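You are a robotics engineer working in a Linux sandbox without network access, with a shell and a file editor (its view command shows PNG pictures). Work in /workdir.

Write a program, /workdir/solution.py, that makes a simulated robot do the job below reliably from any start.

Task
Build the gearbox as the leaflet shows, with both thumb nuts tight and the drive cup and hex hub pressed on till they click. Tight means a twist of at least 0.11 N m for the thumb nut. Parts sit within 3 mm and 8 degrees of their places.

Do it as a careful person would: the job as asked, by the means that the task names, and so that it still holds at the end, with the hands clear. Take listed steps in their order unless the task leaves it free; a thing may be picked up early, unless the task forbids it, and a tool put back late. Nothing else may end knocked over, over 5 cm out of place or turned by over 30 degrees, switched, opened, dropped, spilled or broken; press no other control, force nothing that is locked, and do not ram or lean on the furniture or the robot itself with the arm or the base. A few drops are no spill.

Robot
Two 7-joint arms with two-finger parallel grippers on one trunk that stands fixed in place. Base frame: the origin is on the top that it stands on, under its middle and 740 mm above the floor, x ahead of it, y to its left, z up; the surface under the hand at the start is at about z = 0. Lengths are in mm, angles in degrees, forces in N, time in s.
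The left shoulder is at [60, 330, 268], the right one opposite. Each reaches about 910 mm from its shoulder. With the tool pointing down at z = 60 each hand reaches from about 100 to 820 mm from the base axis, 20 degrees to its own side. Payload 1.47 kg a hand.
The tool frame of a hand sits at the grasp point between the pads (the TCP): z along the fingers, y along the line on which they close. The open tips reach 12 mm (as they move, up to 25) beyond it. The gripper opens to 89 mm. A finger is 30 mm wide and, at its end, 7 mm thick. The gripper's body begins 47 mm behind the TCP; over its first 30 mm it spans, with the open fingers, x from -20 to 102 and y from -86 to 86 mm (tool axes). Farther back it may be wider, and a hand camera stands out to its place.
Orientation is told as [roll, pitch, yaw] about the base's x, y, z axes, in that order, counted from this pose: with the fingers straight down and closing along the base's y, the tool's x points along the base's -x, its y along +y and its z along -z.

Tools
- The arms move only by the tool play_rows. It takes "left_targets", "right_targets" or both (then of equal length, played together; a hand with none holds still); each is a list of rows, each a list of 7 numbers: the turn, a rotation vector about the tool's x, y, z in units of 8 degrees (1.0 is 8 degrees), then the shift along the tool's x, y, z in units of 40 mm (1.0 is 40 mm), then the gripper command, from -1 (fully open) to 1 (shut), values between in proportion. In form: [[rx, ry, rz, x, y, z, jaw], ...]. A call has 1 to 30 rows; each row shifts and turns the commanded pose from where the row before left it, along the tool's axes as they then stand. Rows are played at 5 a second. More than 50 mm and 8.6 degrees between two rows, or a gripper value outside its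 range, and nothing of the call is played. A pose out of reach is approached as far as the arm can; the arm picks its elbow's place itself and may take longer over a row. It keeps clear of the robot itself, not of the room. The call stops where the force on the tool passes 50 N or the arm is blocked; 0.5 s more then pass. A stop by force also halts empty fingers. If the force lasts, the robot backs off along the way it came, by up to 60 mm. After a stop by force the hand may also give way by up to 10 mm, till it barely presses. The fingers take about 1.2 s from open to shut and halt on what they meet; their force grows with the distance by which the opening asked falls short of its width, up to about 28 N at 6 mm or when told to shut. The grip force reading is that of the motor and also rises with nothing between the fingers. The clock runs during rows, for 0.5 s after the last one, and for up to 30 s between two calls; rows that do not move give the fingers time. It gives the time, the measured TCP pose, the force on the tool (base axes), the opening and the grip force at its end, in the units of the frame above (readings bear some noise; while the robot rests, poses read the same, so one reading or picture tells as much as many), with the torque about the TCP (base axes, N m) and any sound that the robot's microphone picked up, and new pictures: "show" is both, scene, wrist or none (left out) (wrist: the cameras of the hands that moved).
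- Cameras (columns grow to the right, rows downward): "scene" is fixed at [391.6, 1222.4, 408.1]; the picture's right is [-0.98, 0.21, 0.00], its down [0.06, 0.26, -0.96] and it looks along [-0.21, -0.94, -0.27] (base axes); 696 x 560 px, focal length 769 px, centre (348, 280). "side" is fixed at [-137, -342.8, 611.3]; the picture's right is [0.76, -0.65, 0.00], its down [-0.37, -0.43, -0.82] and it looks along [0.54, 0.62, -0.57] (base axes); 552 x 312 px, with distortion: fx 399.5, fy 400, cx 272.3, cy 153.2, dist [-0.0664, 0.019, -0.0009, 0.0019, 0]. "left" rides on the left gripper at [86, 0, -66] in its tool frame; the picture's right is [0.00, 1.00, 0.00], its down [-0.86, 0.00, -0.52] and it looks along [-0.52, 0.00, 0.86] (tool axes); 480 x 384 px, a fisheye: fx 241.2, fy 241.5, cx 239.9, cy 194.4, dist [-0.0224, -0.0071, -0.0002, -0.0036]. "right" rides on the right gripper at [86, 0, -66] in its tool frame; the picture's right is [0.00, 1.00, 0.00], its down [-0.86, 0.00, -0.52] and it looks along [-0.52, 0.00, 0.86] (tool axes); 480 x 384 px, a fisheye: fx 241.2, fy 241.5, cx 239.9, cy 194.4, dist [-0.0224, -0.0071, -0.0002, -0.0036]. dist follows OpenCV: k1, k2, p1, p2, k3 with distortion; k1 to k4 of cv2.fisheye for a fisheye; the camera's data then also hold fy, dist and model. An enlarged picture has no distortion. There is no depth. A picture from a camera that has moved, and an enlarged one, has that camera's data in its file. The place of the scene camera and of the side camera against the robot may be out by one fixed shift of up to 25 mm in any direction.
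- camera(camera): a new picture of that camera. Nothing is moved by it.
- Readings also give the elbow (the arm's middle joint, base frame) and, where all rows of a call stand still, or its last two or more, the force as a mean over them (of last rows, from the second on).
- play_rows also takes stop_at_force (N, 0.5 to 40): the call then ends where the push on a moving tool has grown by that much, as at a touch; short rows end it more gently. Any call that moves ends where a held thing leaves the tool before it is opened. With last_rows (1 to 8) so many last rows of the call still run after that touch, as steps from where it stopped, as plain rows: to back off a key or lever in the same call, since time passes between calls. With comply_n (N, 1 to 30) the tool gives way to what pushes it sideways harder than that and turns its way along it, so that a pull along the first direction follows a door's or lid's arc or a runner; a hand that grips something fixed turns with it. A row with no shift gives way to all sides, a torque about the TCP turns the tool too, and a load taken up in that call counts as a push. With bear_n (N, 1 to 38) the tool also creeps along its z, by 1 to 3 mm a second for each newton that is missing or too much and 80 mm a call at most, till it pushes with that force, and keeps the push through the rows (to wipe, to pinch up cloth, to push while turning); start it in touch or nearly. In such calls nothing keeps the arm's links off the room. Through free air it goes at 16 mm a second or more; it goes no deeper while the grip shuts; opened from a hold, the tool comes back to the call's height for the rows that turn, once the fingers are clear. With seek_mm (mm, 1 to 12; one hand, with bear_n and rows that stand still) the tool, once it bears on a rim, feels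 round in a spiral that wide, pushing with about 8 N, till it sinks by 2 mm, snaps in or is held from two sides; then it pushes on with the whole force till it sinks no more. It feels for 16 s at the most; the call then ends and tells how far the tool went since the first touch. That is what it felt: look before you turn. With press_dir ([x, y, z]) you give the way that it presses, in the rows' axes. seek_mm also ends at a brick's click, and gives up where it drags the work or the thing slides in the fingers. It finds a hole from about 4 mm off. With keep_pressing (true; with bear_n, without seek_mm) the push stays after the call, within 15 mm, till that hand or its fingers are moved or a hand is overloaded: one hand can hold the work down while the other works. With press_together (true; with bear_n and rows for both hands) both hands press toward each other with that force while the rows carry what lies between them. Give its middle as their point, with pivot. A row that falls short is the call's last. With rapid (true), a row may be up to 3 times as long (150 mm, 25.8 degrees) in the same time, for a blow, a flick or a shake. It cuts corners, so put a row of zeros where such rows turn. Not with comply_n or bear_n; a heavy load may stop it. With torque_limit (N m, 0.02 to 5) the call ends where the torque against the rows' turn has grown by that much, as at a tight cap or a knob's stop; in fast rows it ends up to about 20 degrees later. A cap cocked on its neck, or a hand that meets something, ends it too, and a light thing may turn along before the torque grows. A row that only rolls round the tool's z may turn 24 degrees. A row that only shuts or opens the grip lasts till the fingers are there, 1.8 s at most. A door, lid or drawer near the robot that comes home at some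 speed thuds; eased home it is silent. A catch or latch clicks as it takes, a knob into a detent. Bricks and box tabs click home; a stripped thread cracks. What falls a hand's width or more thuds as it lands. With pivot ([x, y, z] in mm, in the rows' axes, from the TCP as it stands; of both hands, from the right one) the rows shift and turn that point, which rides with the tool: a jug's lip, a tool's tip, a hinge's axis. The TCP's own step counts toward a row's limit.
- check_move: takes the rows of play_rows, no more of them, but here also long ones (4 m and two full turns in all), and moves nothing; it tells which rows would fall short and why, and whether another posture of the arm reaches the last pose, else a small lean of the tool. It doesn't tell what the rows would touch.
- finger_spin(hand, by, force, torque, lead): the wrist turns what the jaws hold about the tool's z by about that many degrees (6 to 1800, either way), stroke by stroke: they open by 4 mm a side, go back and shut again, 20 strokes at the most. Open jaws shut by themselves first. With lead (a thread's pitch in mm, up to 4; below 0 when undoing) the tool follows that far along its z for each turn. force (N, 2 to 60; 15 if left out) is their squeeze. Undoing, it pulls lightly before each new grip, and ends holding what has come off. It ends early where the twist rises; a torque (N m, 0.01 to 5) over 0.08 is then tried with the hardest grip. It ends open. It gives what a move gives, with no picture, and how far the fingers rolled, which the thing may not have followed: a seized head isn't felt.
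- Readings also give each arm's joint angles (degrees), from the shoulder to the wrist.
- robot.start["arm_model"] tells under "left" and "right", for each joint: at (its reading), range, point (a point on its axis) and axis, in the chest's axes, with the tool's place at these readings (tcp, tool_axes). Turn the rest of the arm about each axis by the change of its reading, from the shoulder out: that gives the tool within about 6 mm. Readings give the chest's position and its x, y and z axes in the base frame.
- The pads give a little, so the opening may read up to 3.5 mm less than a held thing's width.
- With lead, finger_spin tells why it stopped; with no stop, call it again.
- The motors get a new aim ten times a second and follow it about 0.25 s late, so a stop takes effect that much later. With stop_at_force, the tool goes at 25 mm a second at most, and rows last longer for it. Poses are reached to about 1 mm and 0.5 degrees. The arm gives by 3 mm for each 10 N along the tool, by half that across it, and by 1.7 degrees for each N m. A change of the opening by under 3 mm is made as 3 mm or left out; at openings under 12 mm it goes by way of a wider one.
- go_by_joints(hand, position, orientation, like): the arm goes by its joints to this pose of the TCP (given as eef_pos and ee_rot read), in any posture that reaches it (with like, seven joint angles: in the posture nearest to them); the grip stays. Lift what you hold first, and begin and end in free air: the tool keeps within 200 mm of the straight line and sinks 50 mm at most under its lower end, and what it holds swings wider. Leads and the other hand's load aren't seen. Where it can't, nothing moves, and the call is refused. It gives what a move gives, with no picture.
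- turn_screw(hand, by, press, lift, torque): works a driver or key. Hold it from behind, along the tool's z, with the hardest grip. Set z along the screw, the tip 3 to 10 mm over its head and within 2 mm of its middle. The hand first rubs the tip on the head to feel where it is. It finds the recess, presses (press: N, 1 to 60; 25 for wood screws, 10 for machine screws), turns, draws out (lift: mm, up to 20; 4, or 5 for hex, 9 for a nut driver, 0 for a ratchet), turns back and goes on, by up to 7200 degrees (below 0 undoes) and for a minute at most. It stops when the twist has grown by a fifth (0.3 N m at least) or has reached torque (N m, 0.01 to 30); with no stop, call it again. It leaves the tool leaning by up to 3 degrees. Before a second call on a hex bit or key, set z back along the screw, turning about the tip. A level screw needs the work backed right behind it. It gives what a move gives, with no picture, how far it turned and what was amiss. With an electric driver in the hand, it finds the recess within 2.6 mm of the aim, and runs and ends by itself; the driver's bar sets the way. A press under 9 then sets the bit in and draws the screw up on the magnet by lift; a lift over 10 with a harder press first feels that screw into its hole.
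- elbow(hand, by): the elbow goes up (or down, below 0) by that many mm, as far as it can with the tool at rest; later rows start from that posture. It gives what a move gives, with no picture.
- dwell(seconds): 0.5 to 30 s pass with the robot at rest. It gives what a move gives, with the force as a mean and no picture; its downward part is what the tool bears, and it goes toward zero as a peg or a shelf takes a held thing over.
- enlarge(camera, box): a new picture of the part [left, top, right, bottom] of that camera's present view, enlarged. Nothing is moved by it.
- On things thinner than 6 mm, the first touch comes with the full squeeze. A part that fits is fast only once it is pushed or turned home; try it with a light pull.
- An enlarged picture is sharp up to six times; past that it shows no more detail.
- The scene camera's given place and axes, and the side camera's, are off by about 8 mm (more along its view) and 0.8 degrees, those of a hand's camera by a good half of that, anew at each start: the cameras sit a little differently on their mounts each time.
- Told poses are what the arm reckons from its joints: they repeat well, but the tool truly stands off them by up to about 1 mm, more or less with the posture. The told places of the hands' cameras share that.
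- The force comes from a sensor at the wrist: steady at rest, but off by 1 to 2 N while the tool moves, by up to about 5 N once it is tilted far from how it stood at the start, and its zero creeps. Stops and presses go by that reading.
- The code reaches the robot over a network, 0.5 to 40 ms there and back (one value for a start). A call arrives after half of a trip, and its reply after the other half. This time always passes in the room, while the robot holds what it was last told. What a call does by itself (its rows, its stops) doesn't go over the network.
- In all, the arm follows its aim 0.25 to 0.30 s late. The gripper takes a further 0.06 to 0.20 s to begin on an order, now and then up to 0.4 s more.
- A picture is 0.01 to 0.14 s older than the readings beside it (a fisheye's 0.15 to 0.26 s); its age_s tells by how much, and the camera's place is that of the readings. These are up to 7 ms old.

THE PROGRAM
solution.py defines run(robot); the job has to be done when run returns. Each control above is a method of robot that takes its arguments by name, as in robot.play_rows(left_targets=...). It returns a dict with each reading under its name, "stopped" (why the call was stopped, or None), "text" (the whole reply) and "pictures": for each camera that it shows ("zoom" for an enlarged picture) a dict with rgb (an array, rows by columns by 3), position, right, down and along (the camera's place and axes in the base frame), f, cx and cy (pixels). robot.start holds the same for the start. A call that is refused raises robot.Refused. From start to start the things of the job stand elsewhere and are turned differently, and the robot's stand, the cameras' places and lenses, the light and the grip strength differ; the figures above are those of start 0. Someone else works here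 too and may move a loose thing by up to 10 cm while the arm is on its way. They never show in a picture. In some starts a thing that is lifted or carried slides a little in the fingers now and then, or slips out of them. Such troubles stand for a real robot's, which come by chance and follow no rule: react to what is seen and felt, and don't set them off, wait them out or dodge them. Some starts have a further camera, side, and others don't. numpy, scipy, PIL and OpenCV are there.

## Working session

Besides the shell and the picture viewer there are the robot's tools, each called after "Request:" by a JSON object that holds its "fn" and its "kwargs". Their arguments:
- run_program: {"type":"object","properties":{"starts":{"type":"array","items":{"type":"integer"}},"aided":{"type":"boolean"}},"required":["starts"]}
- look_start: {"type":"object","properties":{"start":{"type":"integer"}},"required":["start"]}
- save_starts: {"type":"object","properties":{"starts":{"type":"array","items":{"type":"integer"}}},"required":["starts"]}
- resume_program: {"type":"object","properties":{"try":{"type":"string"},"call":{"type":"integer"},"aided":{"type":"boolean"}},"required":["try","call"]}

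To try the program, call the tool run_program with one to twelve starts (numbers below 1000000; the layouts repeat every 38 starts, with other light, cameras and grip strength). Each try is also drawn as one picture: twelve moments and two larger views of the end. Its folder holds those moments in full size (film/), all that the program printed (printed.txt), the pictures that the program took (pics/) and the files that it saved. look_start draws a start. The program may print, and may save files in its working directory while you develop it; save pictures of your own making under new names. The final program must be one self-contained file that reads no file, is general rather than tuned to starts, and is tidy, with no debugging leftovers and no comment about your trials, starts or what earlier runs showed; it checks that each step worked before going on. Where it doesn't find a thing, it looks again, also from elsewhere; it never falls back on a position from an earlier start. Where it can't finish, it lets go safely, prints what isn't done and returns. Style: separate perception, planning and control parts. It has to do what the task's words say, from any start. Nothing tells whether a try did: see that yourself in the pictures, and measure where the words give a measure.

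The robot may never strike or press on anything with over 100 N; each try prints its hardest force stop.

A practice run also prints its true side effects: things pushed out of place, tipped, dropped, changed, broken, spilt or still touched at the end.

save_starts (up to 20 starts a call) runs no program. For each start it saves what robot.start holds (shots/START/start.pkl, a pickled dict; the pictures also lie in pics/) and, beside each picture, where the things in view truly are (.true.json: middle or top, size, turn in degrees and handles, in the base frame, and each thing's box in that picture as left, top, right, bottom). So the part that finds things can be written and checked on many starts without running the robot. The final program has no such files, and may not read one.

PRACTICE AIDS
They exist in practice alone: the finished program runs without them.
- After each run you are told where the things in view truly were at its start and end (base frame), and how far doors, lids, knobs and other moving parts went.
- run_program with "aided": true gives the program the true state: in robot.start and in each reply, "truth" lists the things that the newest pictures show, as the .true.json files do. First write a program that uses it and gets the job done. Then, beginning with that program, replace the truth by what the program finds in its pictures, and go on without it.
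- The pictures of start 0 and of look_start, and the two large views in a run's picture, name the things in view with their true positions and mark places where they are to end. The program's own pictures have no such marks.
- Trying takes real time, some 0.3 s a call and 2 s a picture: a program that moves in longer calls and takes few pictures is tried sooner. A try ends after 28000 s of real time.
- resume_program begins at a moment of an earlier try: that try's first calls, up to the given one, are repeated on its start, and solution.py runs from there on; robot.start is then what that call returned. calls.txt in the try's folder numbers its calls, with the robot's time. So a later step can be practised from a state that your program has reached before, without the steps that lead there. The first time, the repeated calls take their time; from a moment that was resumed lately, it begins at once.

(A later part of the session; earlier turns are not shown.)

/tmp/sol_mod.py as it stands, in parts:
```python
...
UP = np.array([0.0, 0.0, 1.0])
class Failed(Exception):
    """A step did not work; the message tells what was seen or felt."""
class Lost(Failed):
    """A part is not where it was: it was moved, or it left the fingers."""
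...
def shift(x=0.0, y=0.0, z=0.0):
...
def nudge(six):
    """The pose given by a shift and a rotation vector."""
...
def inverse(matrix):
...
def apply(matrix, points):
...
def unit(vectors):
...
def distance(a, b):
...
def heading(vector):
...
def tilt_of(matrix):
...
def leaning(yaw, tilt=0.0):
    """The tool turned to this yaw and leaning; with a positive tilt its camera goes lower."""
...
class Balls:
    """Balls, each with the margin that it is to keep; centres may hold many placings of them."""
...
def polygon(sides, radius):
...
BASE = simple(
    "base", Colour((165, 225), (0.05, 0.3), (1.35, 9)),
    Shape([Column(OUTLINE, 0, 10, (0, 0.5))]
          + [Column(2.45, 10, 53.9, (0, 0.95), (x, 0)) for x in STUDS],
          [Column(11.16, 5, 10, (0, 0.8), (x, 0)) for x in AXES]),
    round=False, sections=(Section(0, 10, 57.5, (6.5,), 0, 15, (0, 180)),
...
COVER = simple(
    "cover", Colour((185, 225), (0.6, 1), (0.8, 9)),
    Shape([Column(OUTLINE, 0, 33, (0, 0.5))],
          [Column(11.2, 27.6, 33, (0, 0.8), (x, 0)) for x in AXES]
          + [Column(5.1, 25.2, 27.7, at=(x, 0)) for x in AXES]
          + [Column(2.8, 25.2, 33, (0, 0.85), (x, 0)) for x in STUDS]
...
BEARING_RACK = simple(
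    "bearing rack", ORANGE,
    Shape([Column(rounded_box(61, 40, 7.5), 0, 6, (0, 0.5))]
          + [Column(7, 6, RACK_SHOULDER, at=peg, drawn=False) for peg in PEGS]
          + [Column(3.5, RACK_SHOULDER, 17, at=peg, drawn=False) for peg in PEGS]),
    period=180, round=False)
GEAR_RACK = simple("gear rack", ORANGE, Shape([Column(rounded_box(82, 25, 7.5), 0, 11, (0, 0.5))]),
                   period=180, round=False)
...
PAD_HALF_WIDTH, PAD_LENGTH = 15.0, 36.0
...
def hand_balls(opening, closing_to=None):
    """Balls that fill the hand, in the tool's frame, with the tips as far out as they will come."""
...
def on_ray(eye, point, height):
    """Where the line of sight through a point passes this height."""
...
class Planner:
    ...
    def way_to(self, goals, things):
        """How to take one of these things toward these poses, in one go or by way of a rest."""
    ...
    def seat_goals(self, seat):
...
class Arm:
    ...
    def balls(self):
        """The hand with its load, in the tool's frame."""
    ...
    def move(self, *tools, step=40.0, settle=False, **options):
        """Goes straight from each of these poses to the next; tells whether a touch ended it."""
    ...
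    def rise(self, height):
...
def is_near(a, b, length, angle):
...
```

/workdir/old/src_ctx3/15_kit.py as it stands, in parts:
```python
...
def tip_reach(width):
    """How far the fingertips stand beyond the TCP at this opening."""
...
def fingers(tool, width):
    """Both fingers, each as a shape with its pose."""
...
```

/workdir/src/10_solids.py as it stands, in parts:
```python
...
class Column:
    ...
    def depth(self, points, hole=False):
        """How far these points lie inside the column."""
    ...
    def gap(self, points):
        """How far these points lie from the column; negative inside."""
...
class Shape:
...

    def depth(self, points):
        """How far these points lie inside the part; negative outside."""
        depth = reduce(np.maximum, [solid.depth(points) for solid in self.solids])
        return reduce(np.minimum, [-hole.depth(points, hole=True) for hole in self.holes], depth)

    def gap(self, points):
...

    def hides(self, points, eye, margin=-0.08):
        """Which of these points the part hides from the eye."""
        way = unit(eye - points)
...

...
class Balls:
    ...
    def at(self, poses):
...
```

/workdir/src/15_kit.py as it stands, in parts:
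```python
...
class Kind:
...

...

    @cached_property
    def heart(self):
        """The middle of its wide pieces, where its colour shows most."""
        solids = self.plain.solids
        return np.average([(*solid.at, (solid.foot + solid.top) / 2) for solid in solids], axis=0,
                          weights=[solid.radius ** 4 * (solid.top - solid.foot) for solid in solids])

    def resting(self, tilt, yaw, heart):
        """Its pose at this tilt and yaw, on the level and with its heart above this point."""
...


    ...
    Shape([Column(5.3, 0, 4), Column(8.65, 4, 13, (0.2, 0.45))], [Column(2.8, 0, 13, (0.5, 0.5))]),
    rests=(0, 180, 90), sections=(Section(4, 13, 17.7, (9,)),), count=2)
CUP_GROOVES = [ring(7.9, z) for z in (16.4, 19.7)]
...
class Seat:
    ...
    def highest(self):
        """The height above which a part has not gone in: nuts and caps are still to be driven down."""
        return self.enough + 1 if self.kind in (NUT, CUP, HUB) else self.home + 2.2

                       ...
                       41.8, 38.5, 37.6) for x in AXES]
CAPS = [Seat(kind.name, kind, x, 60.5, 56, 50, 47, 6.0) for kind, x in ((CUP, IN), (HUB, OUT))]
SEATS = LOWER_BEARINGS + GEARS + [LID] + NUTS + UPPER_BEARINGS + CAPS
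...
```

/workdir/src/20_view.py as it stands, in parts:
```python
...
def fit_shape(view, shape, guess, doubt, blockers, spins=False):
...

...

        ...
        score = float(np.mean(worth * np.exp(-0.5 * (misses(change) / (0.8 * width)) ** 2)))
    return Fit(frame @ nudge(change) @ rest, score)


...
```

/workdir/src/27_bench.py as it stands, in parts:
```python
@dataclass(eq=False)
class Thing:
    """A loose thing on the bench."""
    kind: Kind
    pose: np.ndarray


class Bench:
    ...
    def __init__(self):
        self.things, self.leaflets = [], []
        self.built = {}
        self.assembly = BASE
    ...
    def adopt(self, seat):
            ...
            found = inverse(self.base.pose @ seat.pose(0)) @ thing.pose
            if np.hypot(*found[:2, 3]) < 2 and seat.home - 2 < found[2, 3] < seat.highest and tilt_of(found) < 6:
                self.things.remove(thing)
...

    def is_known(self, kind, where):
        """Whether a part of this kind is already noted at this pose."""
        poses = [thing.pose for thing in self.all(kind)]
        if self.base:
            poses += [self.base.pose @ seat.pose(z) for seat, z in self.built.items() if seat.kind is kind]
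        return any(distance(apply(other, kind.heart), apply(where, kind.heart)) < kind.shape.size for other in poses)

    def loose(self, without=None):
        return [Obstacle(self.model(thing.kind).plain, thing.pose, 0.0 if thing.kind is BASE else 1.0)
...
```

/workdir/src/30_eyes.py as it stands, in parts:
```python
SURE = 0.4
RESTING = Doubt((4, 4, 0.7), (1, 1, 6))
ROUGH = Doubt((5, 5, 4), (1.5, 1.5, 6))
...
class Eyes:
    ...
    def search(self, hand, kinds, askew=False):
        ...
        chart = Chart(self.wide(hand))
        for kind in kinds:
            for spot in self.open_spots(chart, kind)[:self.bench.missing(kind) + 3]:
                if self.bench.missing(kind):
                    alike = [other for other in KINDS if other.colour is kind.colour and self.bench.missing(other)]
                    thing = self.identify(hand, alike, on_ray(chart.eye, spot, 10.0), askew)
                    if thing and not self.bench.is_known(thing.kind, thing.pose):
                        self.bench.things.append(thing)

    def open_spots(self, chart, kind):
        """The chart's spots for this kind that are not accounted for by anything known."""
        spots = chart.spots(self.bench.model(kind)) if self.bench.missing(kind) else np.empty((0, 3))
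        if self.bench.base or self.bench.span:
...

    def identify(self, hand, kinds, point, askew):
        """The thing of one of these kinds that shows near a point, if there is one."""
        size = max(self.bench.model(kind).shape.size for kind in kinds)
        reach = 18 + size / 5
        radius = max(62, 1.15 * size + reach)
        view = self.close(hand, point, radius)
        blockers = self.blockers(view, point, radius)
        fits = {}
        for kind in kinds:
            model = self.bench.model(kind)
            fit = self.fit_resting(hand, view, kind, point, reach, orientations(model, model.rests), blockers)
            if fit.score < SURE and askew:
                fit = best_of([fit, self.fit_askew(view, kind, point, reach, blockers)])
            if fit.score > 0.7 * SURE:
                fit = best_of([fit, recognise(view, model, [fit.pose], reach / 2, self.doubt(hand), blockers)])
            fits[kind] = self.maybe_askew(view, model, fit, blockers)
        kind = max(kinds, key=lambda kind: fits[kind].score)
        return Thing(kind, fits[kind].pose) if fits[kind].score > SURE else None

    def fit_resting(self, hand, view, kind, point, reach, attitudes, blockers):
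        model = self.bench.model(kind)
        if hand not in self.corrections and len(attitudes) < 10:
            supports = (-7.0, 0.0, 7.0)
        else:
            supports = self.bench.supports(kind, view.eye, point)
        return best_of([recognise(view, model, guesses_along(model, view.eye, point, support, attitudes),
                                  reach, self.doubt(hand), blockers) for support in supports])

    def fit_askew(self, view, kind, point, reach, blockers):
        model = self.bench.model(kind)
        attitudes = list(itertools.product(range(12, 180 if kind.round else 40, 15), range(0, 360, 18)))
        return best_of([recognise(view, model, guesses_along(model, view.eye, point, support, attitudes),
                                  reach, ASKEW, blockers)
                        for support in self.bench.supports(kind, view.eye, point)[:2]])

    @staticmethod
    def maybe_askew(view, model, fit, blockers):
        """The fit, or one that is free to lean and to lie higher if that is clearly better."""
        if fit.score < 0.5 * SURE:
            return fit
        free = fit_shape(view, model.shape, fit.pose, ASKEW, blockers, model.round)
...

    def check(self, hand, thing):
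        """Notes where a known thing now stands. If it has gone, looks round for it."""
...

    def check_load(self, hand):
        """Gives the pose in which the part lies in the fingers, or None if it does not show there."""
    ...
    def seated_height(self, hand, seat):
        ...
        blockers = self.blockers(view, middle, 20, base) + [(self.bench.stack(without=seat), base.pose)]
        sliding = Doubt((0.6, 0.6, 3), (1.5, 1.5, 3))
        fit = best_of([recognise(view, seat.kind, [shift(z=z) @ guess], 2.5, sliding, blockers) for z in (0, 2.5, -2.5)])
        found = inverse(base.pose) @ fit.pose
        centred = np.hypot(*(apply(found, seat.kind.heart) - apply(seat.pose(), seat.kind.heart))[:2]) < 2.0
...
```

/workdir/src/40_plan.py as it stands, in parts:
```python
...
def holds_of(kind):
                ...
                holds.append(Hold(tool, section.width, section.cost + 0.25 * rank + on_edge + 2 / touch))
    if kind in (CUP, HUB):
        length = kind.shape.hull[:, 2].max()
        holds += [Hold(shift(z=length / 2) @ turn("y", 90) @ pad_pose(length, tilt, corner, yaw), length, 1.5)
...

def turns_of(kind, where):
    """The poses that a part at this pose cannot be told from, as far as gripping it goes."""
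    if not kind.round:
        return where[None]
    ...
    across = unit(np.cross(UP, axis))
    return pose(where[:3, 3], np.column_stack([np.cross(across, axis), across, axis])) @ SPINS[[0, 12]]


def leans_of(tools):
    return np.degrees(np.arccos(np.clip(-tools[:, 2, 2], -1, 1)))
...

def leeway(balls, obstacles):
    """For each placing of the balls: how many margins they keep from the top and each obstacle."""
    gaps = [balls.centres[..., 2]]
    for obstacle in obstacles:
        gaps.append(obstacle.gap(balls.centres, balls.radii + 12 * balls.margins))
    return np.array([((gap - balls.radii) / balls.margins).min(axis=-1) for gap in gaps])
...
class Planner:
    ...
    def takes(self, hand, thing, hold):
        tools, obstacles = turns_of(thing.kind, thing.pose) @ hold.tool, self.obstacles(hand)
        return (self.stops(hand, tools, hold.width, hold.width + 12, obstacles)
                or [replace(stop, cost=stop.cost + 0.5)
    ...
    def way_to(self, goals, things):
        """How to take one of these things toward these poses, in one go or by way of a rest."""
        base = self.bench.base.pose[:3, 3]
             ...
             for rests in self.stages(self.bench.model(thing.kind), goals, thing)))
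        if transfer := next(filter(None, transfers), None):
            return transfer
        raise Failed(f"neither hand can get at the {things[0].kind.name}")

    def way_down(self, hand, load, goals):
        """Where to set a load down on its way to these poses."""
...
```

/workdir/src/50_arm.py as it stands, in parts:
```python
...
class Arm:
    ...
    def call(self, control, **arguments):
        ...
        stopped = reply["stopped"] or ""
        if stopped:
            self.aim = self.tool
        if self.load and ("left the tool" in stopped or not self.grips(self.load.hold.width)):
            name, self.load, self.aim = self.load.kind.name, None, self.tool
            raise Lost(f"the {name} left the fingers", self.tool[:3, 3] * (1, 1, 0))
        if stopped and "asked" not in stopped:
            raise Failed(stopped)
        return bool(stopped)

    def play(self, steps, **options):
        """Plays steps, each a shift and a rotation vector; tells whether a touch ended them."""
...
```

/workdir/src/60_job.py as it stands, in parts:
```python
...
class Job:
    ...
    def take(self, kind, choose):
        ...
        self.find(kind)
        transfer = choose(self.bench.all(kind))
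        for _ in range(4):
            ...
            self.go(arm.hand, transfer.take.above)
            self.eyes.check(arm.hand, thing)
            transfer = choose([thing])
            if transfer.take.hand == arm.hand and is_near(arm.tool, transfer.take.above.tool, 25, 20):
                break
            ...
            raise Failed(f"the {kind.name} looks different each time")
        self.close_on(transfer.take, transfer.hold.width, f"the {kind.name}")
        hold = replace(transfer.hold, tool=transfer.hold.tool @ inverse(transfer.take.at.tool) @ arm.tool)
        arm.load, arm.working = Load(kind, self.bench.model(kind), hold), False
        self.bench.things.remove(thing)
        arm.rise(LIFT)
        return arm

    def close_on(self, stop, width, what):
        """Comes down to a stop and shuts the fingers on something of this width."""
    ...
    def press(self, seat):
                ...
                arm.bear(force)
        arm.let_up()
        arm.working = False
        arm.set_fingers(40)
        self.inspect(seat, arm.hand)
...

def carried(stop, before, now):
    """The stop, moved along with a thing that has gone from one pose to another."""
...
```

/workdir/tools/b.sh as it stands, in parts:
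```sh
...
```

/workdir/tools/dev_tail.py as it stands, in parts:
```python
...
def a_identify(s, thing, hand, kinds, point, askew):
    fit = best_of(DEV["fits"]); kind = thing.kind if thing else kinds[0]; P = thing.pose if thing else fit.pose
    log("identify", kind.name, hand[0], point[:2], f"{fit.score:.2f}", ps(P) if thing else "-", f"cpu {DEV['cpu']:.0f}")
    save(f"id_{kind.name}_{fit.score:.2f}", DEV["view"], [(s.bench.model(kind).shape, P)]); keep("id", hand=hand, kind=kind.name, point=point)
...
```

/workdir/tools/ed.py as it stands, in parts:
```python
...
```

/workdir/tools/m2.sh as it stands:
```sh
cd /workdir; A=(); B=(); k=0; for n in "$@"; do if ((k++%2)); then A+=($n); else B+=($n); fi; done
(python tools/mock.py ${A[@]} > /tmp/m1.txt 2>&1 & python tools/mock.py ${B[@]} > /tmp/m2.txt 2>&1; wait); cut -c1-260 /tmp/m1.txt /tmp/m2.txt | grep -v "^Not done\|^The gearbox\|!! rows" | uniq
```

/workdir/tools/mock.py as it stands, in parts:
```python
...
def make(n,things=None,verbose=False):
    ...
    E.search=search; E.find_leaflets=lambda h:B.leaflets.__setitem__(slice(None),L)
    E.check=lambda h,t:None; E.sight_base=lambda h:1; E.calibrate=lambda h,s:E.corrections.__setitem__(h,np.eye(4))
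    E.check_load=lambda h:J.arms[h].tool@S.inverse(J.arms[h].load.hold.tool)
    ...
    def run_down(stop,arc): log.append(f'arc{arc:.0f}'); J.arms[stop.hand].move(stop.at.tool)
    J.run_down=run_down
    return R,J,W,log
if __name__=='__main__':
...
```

```bash
cd /workdir && python - <<'E'
import sys; sys.path.insert(0,'tools')
from ed import *
sub('src/10_solids.py','''    def hides(self, points, eye, margin=-0.08):
        return np.any(''','''    def depth(self, points):
        return np.max([shape.depth(points - at) for shape, at, _ in self.members], axis=0)

    def hides(self, points, eye, margin=-0.08):
        return np.any(''')
sub('src/15_kit.py','''    def resting(self, tilt''','''    @cached_property
    def flesh(self):
        """Points on it and inside it."""
        return np.vstack([self.heart + (self.plain.hull - self.heart) * scale
                          for scale in ((1, 1, 1), (0.5, 0.5, 1), (0.5, 0.5, 0))])

    def resting(self, tilt''')
sub('src/20_view.py','''    return Fit(frame @ nudge(change) @ rest, score)
''','''    shown = len(points) / max(1, len(drawn_edges(view, shape, camera @ nudge(change) @ rest)[0]))
    return Fit(frame @ nudge(change) @ rest, score * min(1.0, shown / 0.4))
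''')
sub('src/27_bench.py','''    """A loose thing on the bench."""
    kind: Kind
    pose: np.ndarray
''','''    """A loose thing on the bench, and how well it matched the picture in which it was found."""
    kind: Kind
    pose: np.ndarray
    score: float = 1.0
''')
sub('src/27_bench.py','''        self.things, self.leaflets = [], []
''','''        self.things, self.ghosts, self.leaflets = [], [], []
''')
sub('src/27_bench.py','''    def is_known(self, kind, where):
        """Whether a part of this kind is already noted at this pose."""
        poses = [thing.pose for thing in self.all(kind)]
        if self.base:
            poses += [self.base.pose @ seat.pose(z) for seat, z in self.built.items() if seat.kind is kind]
        return any(distance(apply(other, kind.heart), apply(where, kind.heart)) < kind.shape.size for other in poses)
''','''    def misfit(self, kind, where):
        """How far a part at this pose would stick into something else, or float above everything."""
        points = apply(where, kind.flesh)
        return abs(np.max([-points[:, 2]] + [self.model(thing.kind).plain.depth(apply(inverse(thing.pose), points))
                                             for thing in self.things if thing.kind is not kind]))

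    def note(self, thing):
        """Notes a thing that was seen, unless it is known. Where one proved false, it takes a better match."""
        def are_there(things):
            return sum(other.kind is thing.kind and distance(self.heart(other), self.heart(thing)) < thing.kind.shape.size
                       for other in things)

        built = [Thing(seat.kind, self.base.pose @ seat.pose(z)) for seat, z in self.built.items() if self.base]
        needed = min(SURE + 0.06 * are_there(self.ghosts), CERTAIN)
        if self.missing(thing.kind) and not are_there(self.things + built) and thing.score > needed:
            self.things.append(thing)

    def forget(self, thing):
        self.things.remove(thing)
        self.ghosts.append(thing)

    def racks_near(self, thing):
        return [rack for rack in self.things if not rack.kind.sections
                and Obstacle(rack.kind.plain, rack.pose).gap(self.heart(thing)[None], np.inf)[0] < 35]
''')
sub('src/27_bench.py','''@dataclass(eq=False)
class Thing:''','''SURE, CERTAIN = 0.4, 0.56


@dataclass(eq=False)
class Thing:''')
sub('src/30_eyes.py','''SURE = 0.4
''','')
block('src/30_eyes.py','''        for kind in kinds:
            for spot in self.open_spots''','''    def open_spots''','''        for kind in kinds:
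            doubtful = []
            for spot in self.open_spots(chart, kind)[:self.bench.missing(kind) + 3]:
                if self.bench.missing(kind):
                    alike = [other for other in KINDS if other.colour is kind.colour and self.bench.missing(other)]
                    thing = self.identify(hand, alike, on_ray(chart.eye, spot, 10.0), askew)
                    (self.bench.note if thing.score > CERTAIN else doubtful.append)(thing)
            for thing in sorted(doubtful, key=lambda thing: -thing.score):
                self.bench.note(thing)

''')
block('src/30_eyes.py','''    def identify(self''','''    @staticmethod
    def maybe_askew''','''    def identify(self, hand, kinds, point, askew):
        """The thing of one of these kinds that best matches what shows near a point."""
        size = max(self.bench.model(kind).shape.size for kind in kinds)
        reach = 9 + size / 4 + 9 * (hand not in self.corrections)
        radius = max(62, 1.15 * size + reach)
        view = self.close(hand, point, radius)
        blockers = self.blockers(view, point, radius)
        things = []
        for kind in kinds:
            model = self.bench.model(kind)
            fit = self.fit_resting(hand, view, kind, point, reach, orientations(model, model.rests), blockers)
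            if fit.score < SURE and askew:
                fit = best_of([fit, self.fit_askew(view, kind, point, reach, blockers)])
            if fit.score > 0.7 * SURE:
                again = recognise(view, model, [fit.pose], reach / 2, self.doubt(hand), blockers)
                fit = best_of([fit, self.weighed(view, kind, again)])
            fit = self.maybe_askew(view, model, fit, blockers)
            things.append(Thing(kind, fit.pose, fit.score))
        return best_of(things)

    def weighed(self, view, kind, fit):
        """The fit, marked down if a small part cannot rest there or does not show its colour there."""
        if not kind.round:
            return fit
        off_colour = fit.score < CERTAIN and colour_share(view, kind, fit.pose) < 0.4
        return Fit(fit.pose, fit.score / (1 + off_colour) - 0.02 * np.clip(self.bench.misfit(kind, fit.pose) - 1, 0, 5))

    def fit_resting(self, hand, view, kind, point, reach, attitudes, blockers):
        if hand not in self.corrections and len(attitudes) < 10:
            supports = (-7.0, 0.0, 7.0)
        else:
            supports = self.bench.supports(kind, view.eye, point)
        return self.fit_on(supports, view, kind, point, reach, attitudes, self.doubt(hand), blockers)

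    def fit_askew(self, view, kind, point, reach, blockers):
        attitudes = list(itertools.product(range(12, 180 if kind.round else 40, 15), range(0, 360, 18)))
        supports = self.bench.supports(kind, view.eye, point)[:2]
        return self.fit_on(supports, view, kind, point, reach, attitudes, ASKEW, blockers)

    def fit_on(self, supports, view, kind, point, reach, attitudes, doubt, blockers):
        """The best fit of a part that rests at one of these heights, with one of these tilts and yaws."""
        model = self.bench.model(kind)
        fits = [recognise(view, model, guesses_along(model, view.eye, point, support, attitudes), reach, doubt, blockers)
                for support in supports]
        return best_of([self.weighed(view, kind, fit) for fit in fits])

''')
block('src/30_eyes.py','''    def check(self, hand, thing):''','''    def check_load''','''    def confirm(self, hand, thing):
        """Notes where a known thing now stands, and tells whether it shows near its noted pose."""
        _, fit = self.measure(hand, thing)
        moved = distance(apply(fit.pose, self.bench.model(thing.kind).heart), self.bench.heart(thing))
        if fit.score > SURE and moved > 7:
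            thing.pose = fit.pose
            _, fit = self.measure(hand, thing)
        if fit.score > SURE:
            thing.pose = fit.pose
        return fit.score > SURE

    def check(self, hand, thing):
        """Makes sure where a known thing stands. If it has gone, looks round for it."""
        if not self.confirm(hand, thing):
            self.bench.forget(thing)
            self.search(hand, [thing.kind])
            raise Lost(f"the {thing.kind.name} is not where it was", self.bench.heart(thing))

    def check_rack(self, hand, rack):
        """Notes where a rack now stands, if it shows anywhere."""
        if not self.confirm(hand, rack):
            self.bench.things.remove(rack)
            self.search(hand, [rack.kind])
            if self.bench.missing(rack.kind):
                self.bench.things.append(rack)

''')
sub('src/30_eyes.py','''        sliding = Doubt((0.6, 0.6, 3), (1.5, 1.5, 3))
        fit = best_of([recognise(view, seat.kind, [shift(z=z) @ guess], 2.5, sliding, blockers) for z in (0, 2.5, -2.5)])
''','''        across = unit(np.cross(middle - view.eye, UP))
        sliding = Doubt((3, 0.6, 0.3), (3, 1.5, 1.5), np.column_stack([UP, across, np.cross(UP, across)]))
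        fit = recognise(view, seat.kind, [guess], 7, sliding, blockers)
''')
sub('src/50_arm.py','''        if stopped:
            self.aim = self.tool
        if self.load and ("left the tool" in stopped or not self.grips(self.load.hold.width)):
            name, self.load, self.aim = self.load.kind.name, None, self.tool
            raise Lost(f"the {name} left the fingers", self.tool[:3, 3] * (1, 1, 0))
''','''        if self.load and ("left the tool" in stopped or not self.grips(self.load.hold.width)):
            lost, self.load = Lost(f"the {self.load.kind.name} left the fingers", self.tool[:3, 3] * (1, 1, 0)), None
            self.rest()
            self.aim = self.tool
            raise lost
        if stopped:
            self.aim = self.tool
''')
sub('src/40_plan.py','''        tools, obstacles = turns_of(thing.kind, thing.pose) @ hold.tool, self.obstacles(hand)
        return (''','''        """The stops at which the hand gets this hold, with nothing else between its fingers."""
        tools, obstacles = turns_of(thing.kind, thing.pose) @ hold.tool, self.obstacles(hand)
        tools = tools[leeway(hand_balls(hold.width).at(tools), self.bench.loose(thing)).min(axis=0) >= 0.5]
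        return (''')
sub('src/40_plan.py','''    return pose(where[:3, 3], np.column_stack([np.cross(across, axis), across, axis])) @ SPINS[[0, 12]]
''','''    return pose(where[:3, 3], np.column_stack([np.cross(across, axis), across, axis])) @ SPINS[::step]
''')
sub('src/40_plan.py','''def turns_of(kind, where):
    """The poses that a part at this pose cannot be told from, as far as gripping it goes."""
''','''def turns_of(kind, where, step=12):
    """The poses that a part at this pose cannot be told from, as far as gripping it goes.

    Of a part that lies or leans, they are so many spins apart; by default the fingers close on the level.
    """
''')
sub('src/40_plan.py','''turns_of(thing.kind, thing.pose) @ hold.tool, self''','''turns_of(thing.kind, thing.pose, 1) @ hold.tool, self''')
sub('src/60_job.py','''            self.eyes.check(arm.hand, thing)
            transfer = choose([thing])
''','''            for rack in self.bench.racks_near(thing):
                self.eyes.check_rack(arm.hand, rack)
            self.eyes.check(arm.hand, thing)
            transfer = choose([thing])
''')
block('src/60_job.py','''        arm.let_up()
        arm.working = False
        arm.set_fingers(40)''','''def carried''','''        foot = arm.tool[2, 3] - tip_reach(0) - seat.kind.shape.hull[:, 2].max()
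        arm.let_up()
        arm.working = False
        arm.set_fingers(40)
        self.bench.build(seat, max(foot, CAP_PRESSED))
        return self.inspect(seat, arm.hand) and abs(foot - CAP_PRESSED) < (2.2 if arm.snaps > snaps else 1.3)


''')
E
sed -i 's/fit = best_of(DEV\["fits"\]); kind = thing.kind if thing else kinds\[0\]; P = thing.pose if thing else fit.pose/fit = thing; kind = thing.kind; P = thing.pose/; s/ps(P) if thing else "-"/ps(P) if thing.score > SURE else "-"/' tools/dev_tail.py
cat > /tmp/s1.py <<'E'
import sys; sys.path.insert(0,'/workdir/tools')
from pk import *
for run in ('020_start6','022_start6','022_start8'):
    out=[]
    for f in files(run,'*_se'):
        d=get(f); E=eyes(d); seat=SN[d['seat']]
        R=S.recognise; L=[]
        S.recognise=lambda *a:(L.append(R(*a)),L[-1])[1]
        z=E.seated_height(d['hand'],seat); S.recognise=R
        F=S.inverse(E.bench.base.pose)@L[-1].pose
        out.append(f"{f[-10:-7]} {seat.kind.name[:7]} n{E.bench.built[seat]:.0f} z{F[2,3]:.1f} xy{np.hypot(F[0,3]-seat.x,F[1,3]):.1f} s{L[-1].score:.2f}{'' if z else ' NONE'}")
    print(run,' | '.join(out))
E
python /tmp/s1.py
```

```text
020_start6 162 bearing n5 z4.7 xy0.2 s0.82 | 223 bearing n5 z-1.4 xy2.2 s0.15 NONE | 227 bearing n5 z-1.2 xy2.1 s0.14 NONE | 235 bearing n5 z0.8 xy1.4 s0.14 NONE
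022_start6 086 bearing n5 z5.1 xy0.1 s0.82 | 103 bearing n5 z4.7 xy0.1 s0.84 | 120 bearing n5 z5.2 xy0.3 s0.85 | 137 input g n6 z5.0 xy0.1 s0.74 | 178 cluster n6 z4.9 xy0.5 s0.62 | 195 output  n6 z4.3 xy0.7 s0.78 | 218 cover n10 z10.2 xy0.2 s0.64 | 235 thumb n n48 z46.5 xy0.1 s0.86 | 261 thumb n n43 z46.5 xy0.1 s0.83 | 278 thumb n n48 z47.3 xy0.5 s0.65 | 302 thumb n n43 z47.5 xy0.1 s0.66 | 319 bearing n38 z37.3 xy0.5 s0.80 | 379 bearing n38 z37.7 xy0.1 s0.83
022_start8 077 bearing n5 z4.9 xy0.1 s0.86 | 094 bearing n5 z4.8 xy0.1 s0.84 | 111 bearing n5 z5.1 xy0.1 s0.86 | 128 input g n6 z4.6 xy0.5 s0.76 | 148 cluster n6 z3.9 xy0.8 s0.68 | 166 output  n6 z6.0 xy0.7 s0.59 | 170 output  n6 z4.0 xy0.3 s0.68 | 188 cover n10 z10.1 xy0.1 s0.69 | 205 thumb n n48 z46.6 xy0.1 s0.65 | 230 thumb n n43 z47.4 xy0.1 s0.69 | 248 thumb n n48 z47.1 xy0.6 s0.69 | 272 thumb n n43 z46.6 xy0.2 s0.67 | 290 bearing n38 z37.6 xy0.1 s0.88 | 320 bearing n38 z37.4 xy0.1 s0.90 | 337 bearing n38 z38.1 xy0.0 s0.89 | 354 drive c n47 z56.1 xy0.5 s0.59 | 366 drive c n50 z44.9 xy0.6 s0.67 | 379 drive c n47 z46.3 xy1.0 s0.56 | 392 drive c n46 z46.7 xy0.6 s0.61 | 405 drive c n46 z46.6 xy0.2 s0.59 | 418 drive c n48 z46.5 xy0.2 s0.65 | 431 drive c n46 z45.7 xy0.8 s0.67
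```

```bash
cd /workdir && python - <<'E'
import sys; sys.path.insert(0,'tools')
from ed import *
sub('src/15_kit.py','60.5, 56, 50, 47, 6.0)','60.5, 56, 50, 51, 6.0)')
sub('src/15_kit.py','''        return self.enough + 1 if self.kind in (NUT, CUP, HUB) else self.home + 2.2''','''        return self.meet - 2 if self.kind in (NUT, CUP, HUB) else self.home + 2.2''')
sub('src/27_bench.py','seat.home - 2 < found[2, 3]','seat.home - 8 < found[2, 3]')
sub('tools/mock.py','E.check=lambda h,t:None;','E.check=E.check_rack=lambda h,t:None;')
sub('tools/mock.py',"    J.run_down=run_down\n","    J.run_down=run_down; J.steps=[(n,(lambda s=s:s() or True) if n.startswith('press') else s) for n,s in J.steps]\n")
E
cat > tools/drop.py <<'E'
"""How often can a dropped part not be got at?"""
import sys; sys.path.insert(0,'/workdir/tools')
from mock import *
def setup(n):
    np.random.seed(n); R,J,W,log=make(n)
    if any(sum(w.kind is k for w in W)<k.count and k.sections for k in S.KINDS): return None
    J.steps=J.steps[:2]; import io,contextlib
    with contextlib.redirect_stdout(io.StringIO()): J.run()
    return J
def drop(B,kind,src,rng):
    for _ in range(200):
        tilt=rng.choice(kind.rests); a=rng.random()
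        p=(src*(1-a)+B.base.pose[:3,3]*a+rng.normal(size=3)*35)*(1,1,0)
        for z in (0,6,10,11,33,43):
            P=kind.resting(tilt,rng.uniform(0,360),p+z*S.UP)
            pts=S.apply(P,kind.flesh)
            if min(o.gap(pts,99).min()+o.slack for o in B.loose()+B.furniture())<-0.3: continue
            if z and min(o.gap((p+z*S.UP)[None],99).min()+o.slack for o in B.loose())>0.1: break
            return S.Thing(kind,P)
if __name__=='__main__':
  for n in map(int,sys.argv[2:]):
    J=setup(n)
    if not J: continue
    B=J.bench; rng=np.random.default_rng(n); bad=[]; t0=time.time(); cnt=0
    for seat in S.SEATS:
        t=min(B.all(seat.kind),key=lambda t:S.distance(t.pose[:3,3],B.base.pose[:3,3])); B.things.remove(t)
        for _ in range(int(sys.argv[1])):
            d=drop(B,seat.kind,t.pose[:3,3],rng); B.things.append(d); cnt+=1
            try: J.planner.way_to(J.planner.seat_goals(seat),[d])
            except S.Failed:
                near=sorted((round(float(S.Obstacle(B.model(o.kind).plain,o.pose).gap(S.apply(d.pose,d.kind.flesh),999).min())),o.kind.name) for o in B.things if o is not d)[:2]
                bad.append(f"{seat.name} t{S.tilt_of(d.pose):.0f} {B.heart(d).round()} {near}")
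            B.things.remove(d)
        B.build(seat,seat.home)
    print(n,f'{time.time()-t0:.0f}s',len(bad),'/',cnt,*['\n   '+b for b in bad],flush=True)
E
(timeout 560 python tools/drop.py 4 6 0 2 > /tmp/d1.txt 2>&1 & timeout 560 python tools/drop.py 4 8 9 5 > /tmp/d2.txt 2>&1; wait); cat /tmp/d1.txt /tmp/d2.txt
```

```text
6 80s 4 / 56 
   cover t0 [ 381. -191.   16.] [(4, 'base'), (7, 'thumb nut')] 
   cover t0 [388.  96.  16.] [(0, 'bearing rack'), (10, 'bearing')] 
   OUT thumb nut t180 [ 285. -411.    5.] [(6, 'gear rack'), (145, 'base')] 
   IN bearing in the cover t90 [ 304. -151.   54.] [(0, 'base'), (91, 'drive cup')]
0 83s 5 / 56 
   middle bearing in the base t90 [255. 253.  11.] [(8, 'base'), (61, 'input gear')] 
   OUT thumb nut t180 [487. 118.   5.] [(20, 'hex hub'), (154, 'base')] 
   OUT thumb nut t180 [368. 184.   5.] [(24, 'base'), (95, 'hex hub')] 
   middle bearing in the cover t90 [254. 279.  11.] [(9, 'base'), (76, 'drive cup')] 
   OUT bearing in the cover t90 [219. 503.  17.] [(0, 'bearing rack'), (153, 'drive cup')]
2 64s 6 / 56 
   IN thumb nut t90 [360. -54.   9.] [(11, 'base'), (84, 'bearing rack')] 
   OUT thumb nut t180 [292. -70.   5.] [(36, 'base'), (50, 'bearing rack')] 
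   OUT bearing in the cover t90 [333.  48.  11.] [(1, 'base'), (26, 'bearing rack')] 
   OUT bearing in the cover t90 [323.  42.  11.] [(8, 'base'), (20, 'bearing rack')] 
   OUT bearing in the cover t90 [318.  30.  11.] [(4, 'base'), (14, 'bearing rack')] 
   hex hub t88 [310.  48.   8.] [(1, 'bearing rack'), (16, 'base')]
8 71s 5 / 56 
   IN thumb nut t180 [386. -67.  48.] [(0, 'base'), (98, 'hex hub')] 
   IN thumb nut t180 [451. -37.   5.] [(2, 'base'), (126, 'hex hub')] 
   IN thumb nut t180 [468.  -8.   5.] [(36, 'base'), (158, 'hex hub')] 
   OUT thumb nut t180 [ 463. -116.    5.] [(6, 'base'), (57, 'hex hub')] 
   OUT thumb nut t90 [ 416. -204.    9.] [(6, 'hex hub'), (94, 'base')]
9 63s 2 / 56 
   IN thumb nut t180 [ 190. -139.    5.] [(6, 'base'), (161, 'hex hub')] 
   OUT thumb nut t180 [ 316. -279.    5.] [(172, 'hex hub'), (173, 'base')]
5 68s 4 / 56 
   cluster gear t127 [ 404. -125.   21.] [(0, 'cover'), (81, 'hex hub')] 
   OUT thumb nut t180 [ 349. -330.    5.] [(122, 'drive cup'), (139, 'hex hub')] 
   OUT thumb nut t180 [365. -63.   5.] [(43, 'base'), (131, 'bearing rack')] 
   OUT thumb nut t180 [ 286. -270.    5.] [(164, 'hex hub'), (184, 'drive cup')]
```

```bash
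cd /workdir && python - <<'E'
import sys; sys.path.insert(0,'tools')
from ed import *
sub('src/15_kit.py','Section(4, 13, 17.7, (9,))','Section(4, 13, 17.7, (9, 6.5, 4))')
sub('src/40_plan.py','    if kind in (CUP, HUB):\n','    if kind in (CUP, HUB, NUT, BEARING):\n')
sub('src/40_plan.py','''    def way_down(self''','''    def shove(self, thing):
        """A stop beside a hemmed-in thing, and the push from there with which shut fingers free it."""
        kind, heart = self.bench.model(thing.kind), self.bench.heart(thing)
        body = Balls(apply(thing.pose, kind.flesh[::len(kind.flesh) // 200 + 1]), 0.0, 1.0)
        around = self.fixtures() + self.bench.loose(thing)
        lowest = body.centres[:, 2].min()

        def room(way, lengths):
            slid = body.at(np.array([pose(length * way + 2 * UP) for length in lengths]))
            return leeway(slid, around, 40)[1:].min(axis=0)

        options = []
        for way, length in itertools.product(np.c_[polygon(12, 1.0), np.zeros(12)], (30, 55, 80)):
            rooms = room(way, np.arange(0, length + 1, 5))
            if rooms.min() < min(rooms[0], 2) - 1.5 or rooms[-1] < rooms[0] + 4:
                continue
            offsets = body.centres - heart
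            behind = -(offsets @ way)[np.abs(offsets @ np.cross(UP, way)) < PAD_HALF_WIDTH + 3].min() + 4
            tools = np.array([pose((heart - (behind + half) * way) * (1, 1, 0) + (lowest + 4 + tip_reach(0)) * UP)
                              @ leaning(heading(way) + yaw) for yaw, half in ((0, 16), (180, 16), (90, 13), (270, 13))])
            for hand in self.hands:
                for stop in self.stops(hand, tools, 0, 0, self.obstacles(hand)):
                    slide = np.array([pose(each * way) @ stop.at.tool for each in np.arange(0, length + 9, 4)])
                    _, costs = self.postures(hand, slide, hand_balls(0), self.obstacles(hand, thing),
                                             [stop.at.joints] * len(slide))
                    options.append((costs.max() + length / 40 - min(rooms[-1], 35) / 5, stop, pose((length + 6) * way)))
        cost, stop, push = min(options, key=lambda option: option[0], default=(np.inf, None, None))
        if not np.isfinite(cost):
            raise Failed(f"neither hand can get at the {kind.name}")
        return stop, push

    def way_down(self''')
sub('src/40_plan.py','''def leeway(balls, obstacles):
    """For each placing of the balls: how many margins they keep from the top and each obstacle."""''','''def leeway(balls, obstacles, most=12):
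    """For each placing of the balls: how many margins they keep from the top and each obstacle."""''')
sub('src/40_plan.py','balls.radii + 12 * balls.margins','balls.radii + most * balls.margins')
sub('src/40_plan.py','''        if transfer := next(filter(None, transfers), None):
            return transfer
        raise Failed(f"neither hand can get at the {things[0].kind.name}")
''','''        return next(filter(None, transfers), None)
''')
sub('src/40_plan.py','''in one go or by way of a rest."""''','''in one go or by way of a rest, if at all."""''')
block('src/60_job.py','''        transfer = choose(self.bench.all(kind))''','''        self.close_on(transfer.take''','''        things, seen_by = self.bench.all(kind), None
        for _ in range(5):
            transfer = choose(things)
            if not transfer:
                self.free(things[0])
                raise Lost(f"the {kind.name} was hemmed in", self.bench.heart(things[0]))
            arm, things = self.arms[transfer.take.hand], [transfer.thing]
            if arm is seen_by and is_near(arm.tool, transfer.take.above.tool, 25, 20):
                break
            arm.set_fingers(transfer.take.opening)
            self.go(arm.hand, transfer.take.above)
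            self.examine(arm.hand, transfer.thing)
            seen_by = arm
        else:
            raise Failed(f"the {kind.name} looks different each time")
''')
sub('src/60_job.py','''        self.bench.things.remove(thing)
        arm.rise(LIFT)
        return arm
''','''        self.bench.things.remove(transfer.thing)
        arm.rise(LIFT)
        return arm

    def examine(self, hand, thing):
        for rack in self.bench.racks_near(thing):
            self.eyes.check_rack(hand, rack)
        self.eyes.check(hand, thing)

    def free(self, thing):
        """Has another look at a part that the fingers cannot get round, and then slides it into the open."""
        before = thing.pose
        hand, posture = self.planner.lookout(self.planner.hands, self.bench.heart(thing), 200,
                                             [arm.eye for arm in self.arms.values()])
        if posture:
            self.go(hand, posture)
            self.examine(hand, thing)
        if distance(before[:3, 3], thing.pose[:3, 3]) < 3:
            stop, push = self.planner.shove(thing)
            arm = self.arms[stop.hand]
            arm.set_fingers(0)
            self.go(arm.hand, stop.above)
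            arm.working = True
            if not arm.move(stop.above.tool, stop.at.tool, step=5, stop_at_force=5):
                arm.move(push @ stop.at.tool, step=5, stop_at_force=6)
            self.bench.things.remove(thing)
            arm.move(shift(z=LIFT) @ pose(-5 * unit(push[:3, 3])) @ arm.aim, step=20, settle=True)
            arm.working = False
''')
sub('tools/drop.py','''            try: J.planner.way_to(J.planner.seat_goals(seat),[d])
            except S.Failed:
''','''            if not J.planner.way_to(J.planner.seat_goals(seat),[d]):
                try:
                    st,push=J.planner.shove(d); ok=J.planner.way_to(J.planner.seat_goals(seat),[d]) if d.__setattr__('pose',push@d.pose) is None else 0; d.pose=S.inverse(push)@d.pose
                    res=f'shove {np.linalg.norm(push[:3,3]):.0f} {bool(ok)}'
                except S.Failed: res='STUCK'
''')
sub('tools/drop.py','{near}")','{near} {res}")')
E
(timeout 560 python tools/drop.py 6 6 0 2 > /tmp/d1.txt 2>&1 & timeout 560 python tools/drop.py 6 8 9 5 > /tmp/d2.txt 2>&1; wait); cat /tmp/d1.txt /tmp/d2.txt
```

```text
6 128s 3 / 84 
   OUT bearing in the base t90 [353.  52.  17.] [(0, 'bearing'), (0, 'bearing rack')] STUCK 
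   input gear t101 [ 355. -260.   12.] [(6, 'base'), (32, 'cluster gear')] STUCK 
   cover t0 [ 361. -157.   16.] [(0, 'base'), (17, 'thumb nut')] STUCK
0 116s 2 / 84 
   OUT bearing in the base t90 [254. 426.  17.] [(0, 'bearing rack'), (5, 'bearing')] STUCK 
   middle bearing in the cover t90 [297. 322.  11.] [(6, 'base'), (65, 'bearing rack')] STUCK
2 101s 2 / 84 
   IN bearing in the base t90 [230.  81.  17.] [(0, 'bearing rack'), (5, 'bearing')] STUCK 
   middle bearing in the cover t90 [325.  26.  11.] [(1, 'base'), (26, 'bearing rack')] STUCK
8 124s 3 / 84 
   cover t0 [494.  -7.  16.] [(0, 'base'), (1, 'thumb nut')] STUCK 
   OUT bearing in the cover t90 [201.  97.  17.] [(0, 'bearing rack'), (185, 'drive cup')] STUCK 
   hex hub t88 [ 392. -106.    8.] [(2, 'base'), (241, 'bearing rack')] STUCK
9 98s 1 / 84 
   cover t0 [190. -32.  16.] [(4, 'base'), (68, 'bearing rack')] shove 36 True
5 102s 2 / 84 
   cover t0 [341. -52.  16.] [(4, 'base'), (51, 'bearing rack')] shove 61 True 
   IN bearing in the cover t90 [393.  79.  11.] [(3, 'base'), (113, 'bearing rack')] STUCK
```

```bash
cd /workdir && python - <<'E'
import sys; sys.path.insert(0,'tools')
from ed import *
block('src/40_plan.py','''    def shove(self, thing):''','''    def way_down(self''','''    def shove(self, thing):
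        """A stop beside a thing, and the push from there that slides it into the open, if there is one."""
        kind, around = self.bench.model(thing.kind), self.fixtures() + self.bench.loose(thing)
        body = Balls(apply(thing.pose, kind.flesh[::len(kind.flesh) // 300 + 1]), 0.0, 1.0)
        slides = []
        for way, length in itertools.product(np.c_[polygon(18, 1.0), np.zeros(18)], (30, 55, 85)):
            rooms = leeway(body.at(slid(way, length)), around, 40)[1:].min(axis=0)
            if rooms.min() > min(rooms[0], 2) - 2 and rooms[-1] > rooms[0] + 4:
                slides.append((length / 8 - min(rooms[-1], 35), way, length))
        for (_, way, length), hand in itertools.product(sorted(slides, key=lambda slide: slide[0]), self.hands):
            for stop in sorted(self.behind(hand, thing, way), key=lambda stop: stop.cost):
                tools = slid(way, length + 6) @ stop.at.tool
                _, costs = self.postures(hand, tools, hand_balls(0), self.obstacles(hand, thing),
                                         [stop.at.joints] * len(tools))
                if np.isfinite(costs).all():
                    return stop, pose((length + 6) * way)
        return None, None

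    def behind(self, hand, thing, way):
        """The stops from which shut fingers can push a thing this way."""
        kind, tools = self.bench.model(thing.kind), []
        low = np.r_[self.bench.heart(thing)[:2], apply(thing.pose, kind.flesh)[:, 2].min() + 8]
        for yaw, (tilt, corner), side in itertools.product(range(0, 360, 90), ((0, 0), (-30, 12), (30, -12)), (0, -7, 7)):
            centred = pose(low + side * np.cross(UP, way)) @ pad_pose(0, tilt, corner, heading(way) + yaw)
            backed = slid(-way, kind.shape.size + 45) @ centred
            clear = leeway(hand_balls(0).at(backed), [Obstacle(kind.plain, thing.pose, 3.0)])[1] >= 1
            tools += list(backed[clear][:1])
        return self.stops(hand, np.array(tools).reshape(-1, 4, 4), 0, 0, self.obstacles(hand))

''')
sub('src/40_plan.py','''def leans_of(tools):''','''def slid(way, length):
    """Shifts at close steps along a straight way."""
    return np.array([pose(each * way) for each in np.linspace(0, length, int(length / 3) + 2)])


def leans_of(tools):''')
block('src/60_job.py','''        if distance(before[:3, 3], thing.pose[:3, 3]) < 3:''','''    def close_on''','''        if distance(before[:3, 3], thing.pose[:3, 3]) > 3:
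            return
        if not any(map(self.shove, [thing] + self.bench.near(thing, (COVER, BASE)))):
            raise Failed(f"neither hand can get at the {thing.kind.name}")

    def shove(self, thing):
        """Slides a thing away from its neighbours with the shut fingers, and tells whether there was a way."""
        stop, push = self.planner.shove(thing)
        if stop:
            arm = self.arms[stop.hand]
            arm.set_fingers(0)
            self.go(arm.hand, stop.above)
            arm.working = True
            if not arm.move(stop.above.tool, stop.at.tool, step=5, stop_at_force=5):
                arm.move(push @ stop.at.tool, step=5, stop_at_force=6)
                thing.pose = arm.tool @ inverse(stop.at.tool) @ pose(-6 * unit(push[:3, 3])) @ thing.pose
            back = pose(-5 * unit(push[:3, 3])) @ arm.aim
            arm.move(back, shift(z=LIFT) @ back, step=20, settle=True)
            arm.working = False
            self.eyes.check(arm.hand, thing)
        return bool(stop)

''')
sub('src/60_job.py','for rack in self.bench.racks_near(thing):','for rack in self.bench.near(thing, (BEARING_RACK, GEAR_RACK)):')
sub('src/60_job.py','and then slides it into the open."""','and then makes room round it."""')
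block('src/27_bench.py','''    def racks_near(self''','''    def loose(self''','''    def near(self, thing, kinds):
        """The other things of these kinds that stand close to a thing."""
        hull = apply(thing.pose, thing.kind.plain.hull)
        return [other for other in self.things if other.kind in kinds and other is not thing
                and Obstacle(other.kind.plain, other.pose).gap(hull, np.inf).min() < 25]

''')
block('tools/drop.py','''                try:
                    st,push''','''                near=''','''                res='STUCK'
                for o in [d]+B.near(d,(S.COVER,S.BASE)):
                    st,push=J.planner.shove(o)
                    if st:
                        P=o.pose; o.pose=push@P; ok=J.planner.way_to(J.planner.seat_goals(seat),[d]); o.pose=P
                        res=f'shove {o.kind.name} {np.linalg.norm(push[:3,3]):.0f} lean {S.leans_of(st.at.tool[None])[0]:.0f} {bool(ok)}'; break
''')
E
(timeout 560 python tools/drop.py 6 6 0 2 > /tmp/d1.txt 2>&1 & timeout 560 python tools/drop.py 6 8 9 5 > /tmp/d2.txt 2>&1; wait); cat /tmp/d1.txt /tmp/d2.txt
```

```text
6 134s 3 / 84 
   OUT bearing in the base t90 [353.  52.  17.] [(0, 'bearing'), (0, 'bearing rack')] STUCK 
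   input gear t101 [ 355. -260.   12.] [(6, 'base'), (32, 'cluster gear')] shove input gear 91 lean 0 True 
   cover t0 [ 361. -157.   16.] [(0, 'base'), (17, 'thumb nut')] shove base 36 lean 0 True
0 114s 2 / 84 
   OUT bearing in the base t90 [254. 426.  17.] [(0, 'bearing rack'), (5, 'bearing')] STUCK 
   middle bearing in the cover t90 [297. 322.  11.] [(6, 'base'), (65, 'bearing rack')] shove bearing 91 lean 0 True
2 97s 2 / 84 
   IN bearing in the base t90 [230.  81.  17.] [(0, 'bearing rack'), (5, 'bearing')] STUCK 
   middle bearing in the cover t90 [325.  26.  11.] [(1, 'base'), (26, 'bearing rack')] shove base 61 lean 0 True
8 130s 3 / 84 
   cover t0 [494.  -7.  16.] [(0, 'base'), (1, 'thumb nut')] shove base 61 lean 0 False 
   OUT bearing in the cover t90 [201.  97.  17.] [(0, 'bearing rack'), (185, 'drive cup')] shove bearing 61 lean 0 True 
   hex hub t88 [ 392. -106.    8.] [(2, 'base'), (241, 'bearing rack')] shove hex hub 91 lean 0 True
9 96s 1 / 84 
   cover t0 [190. -32.  16.] [(4, 'base'), (68, 'bearing rack')] shove cover 36 lean 0 True
5 99s 2 / 84 
   cover t0 [341. -52.  16.] [(4, 'base'), (51, 'bearing rack')] shove cover 61 lean 0 True 
   IN bearing in the cover t90 [393.  79.  11.] [(3, 'base'), (113, 'bearing rack')] shove bearing 91 lean 0 True
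```

```bash
cd /workdir
bash tools/m2.sh 0 9 && bash tools/b.sh 0 0
```

```text
9 15s calls 303 swings 86 nut:r30>30 gear:r35 arc132 gear:l35 arc192 cup:r30>60 hub:r2>REST88 hub:r43>45
0 26s calls 280 swings 64 bear:l30>30 bear:l30>30 nut:l15>15 gear:r35 arc216 gear:l35 arc180 bear:l30>30 cup:l30>REST90 cup:r30>60 hub:r43>45
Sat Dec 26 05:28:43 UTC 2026
```

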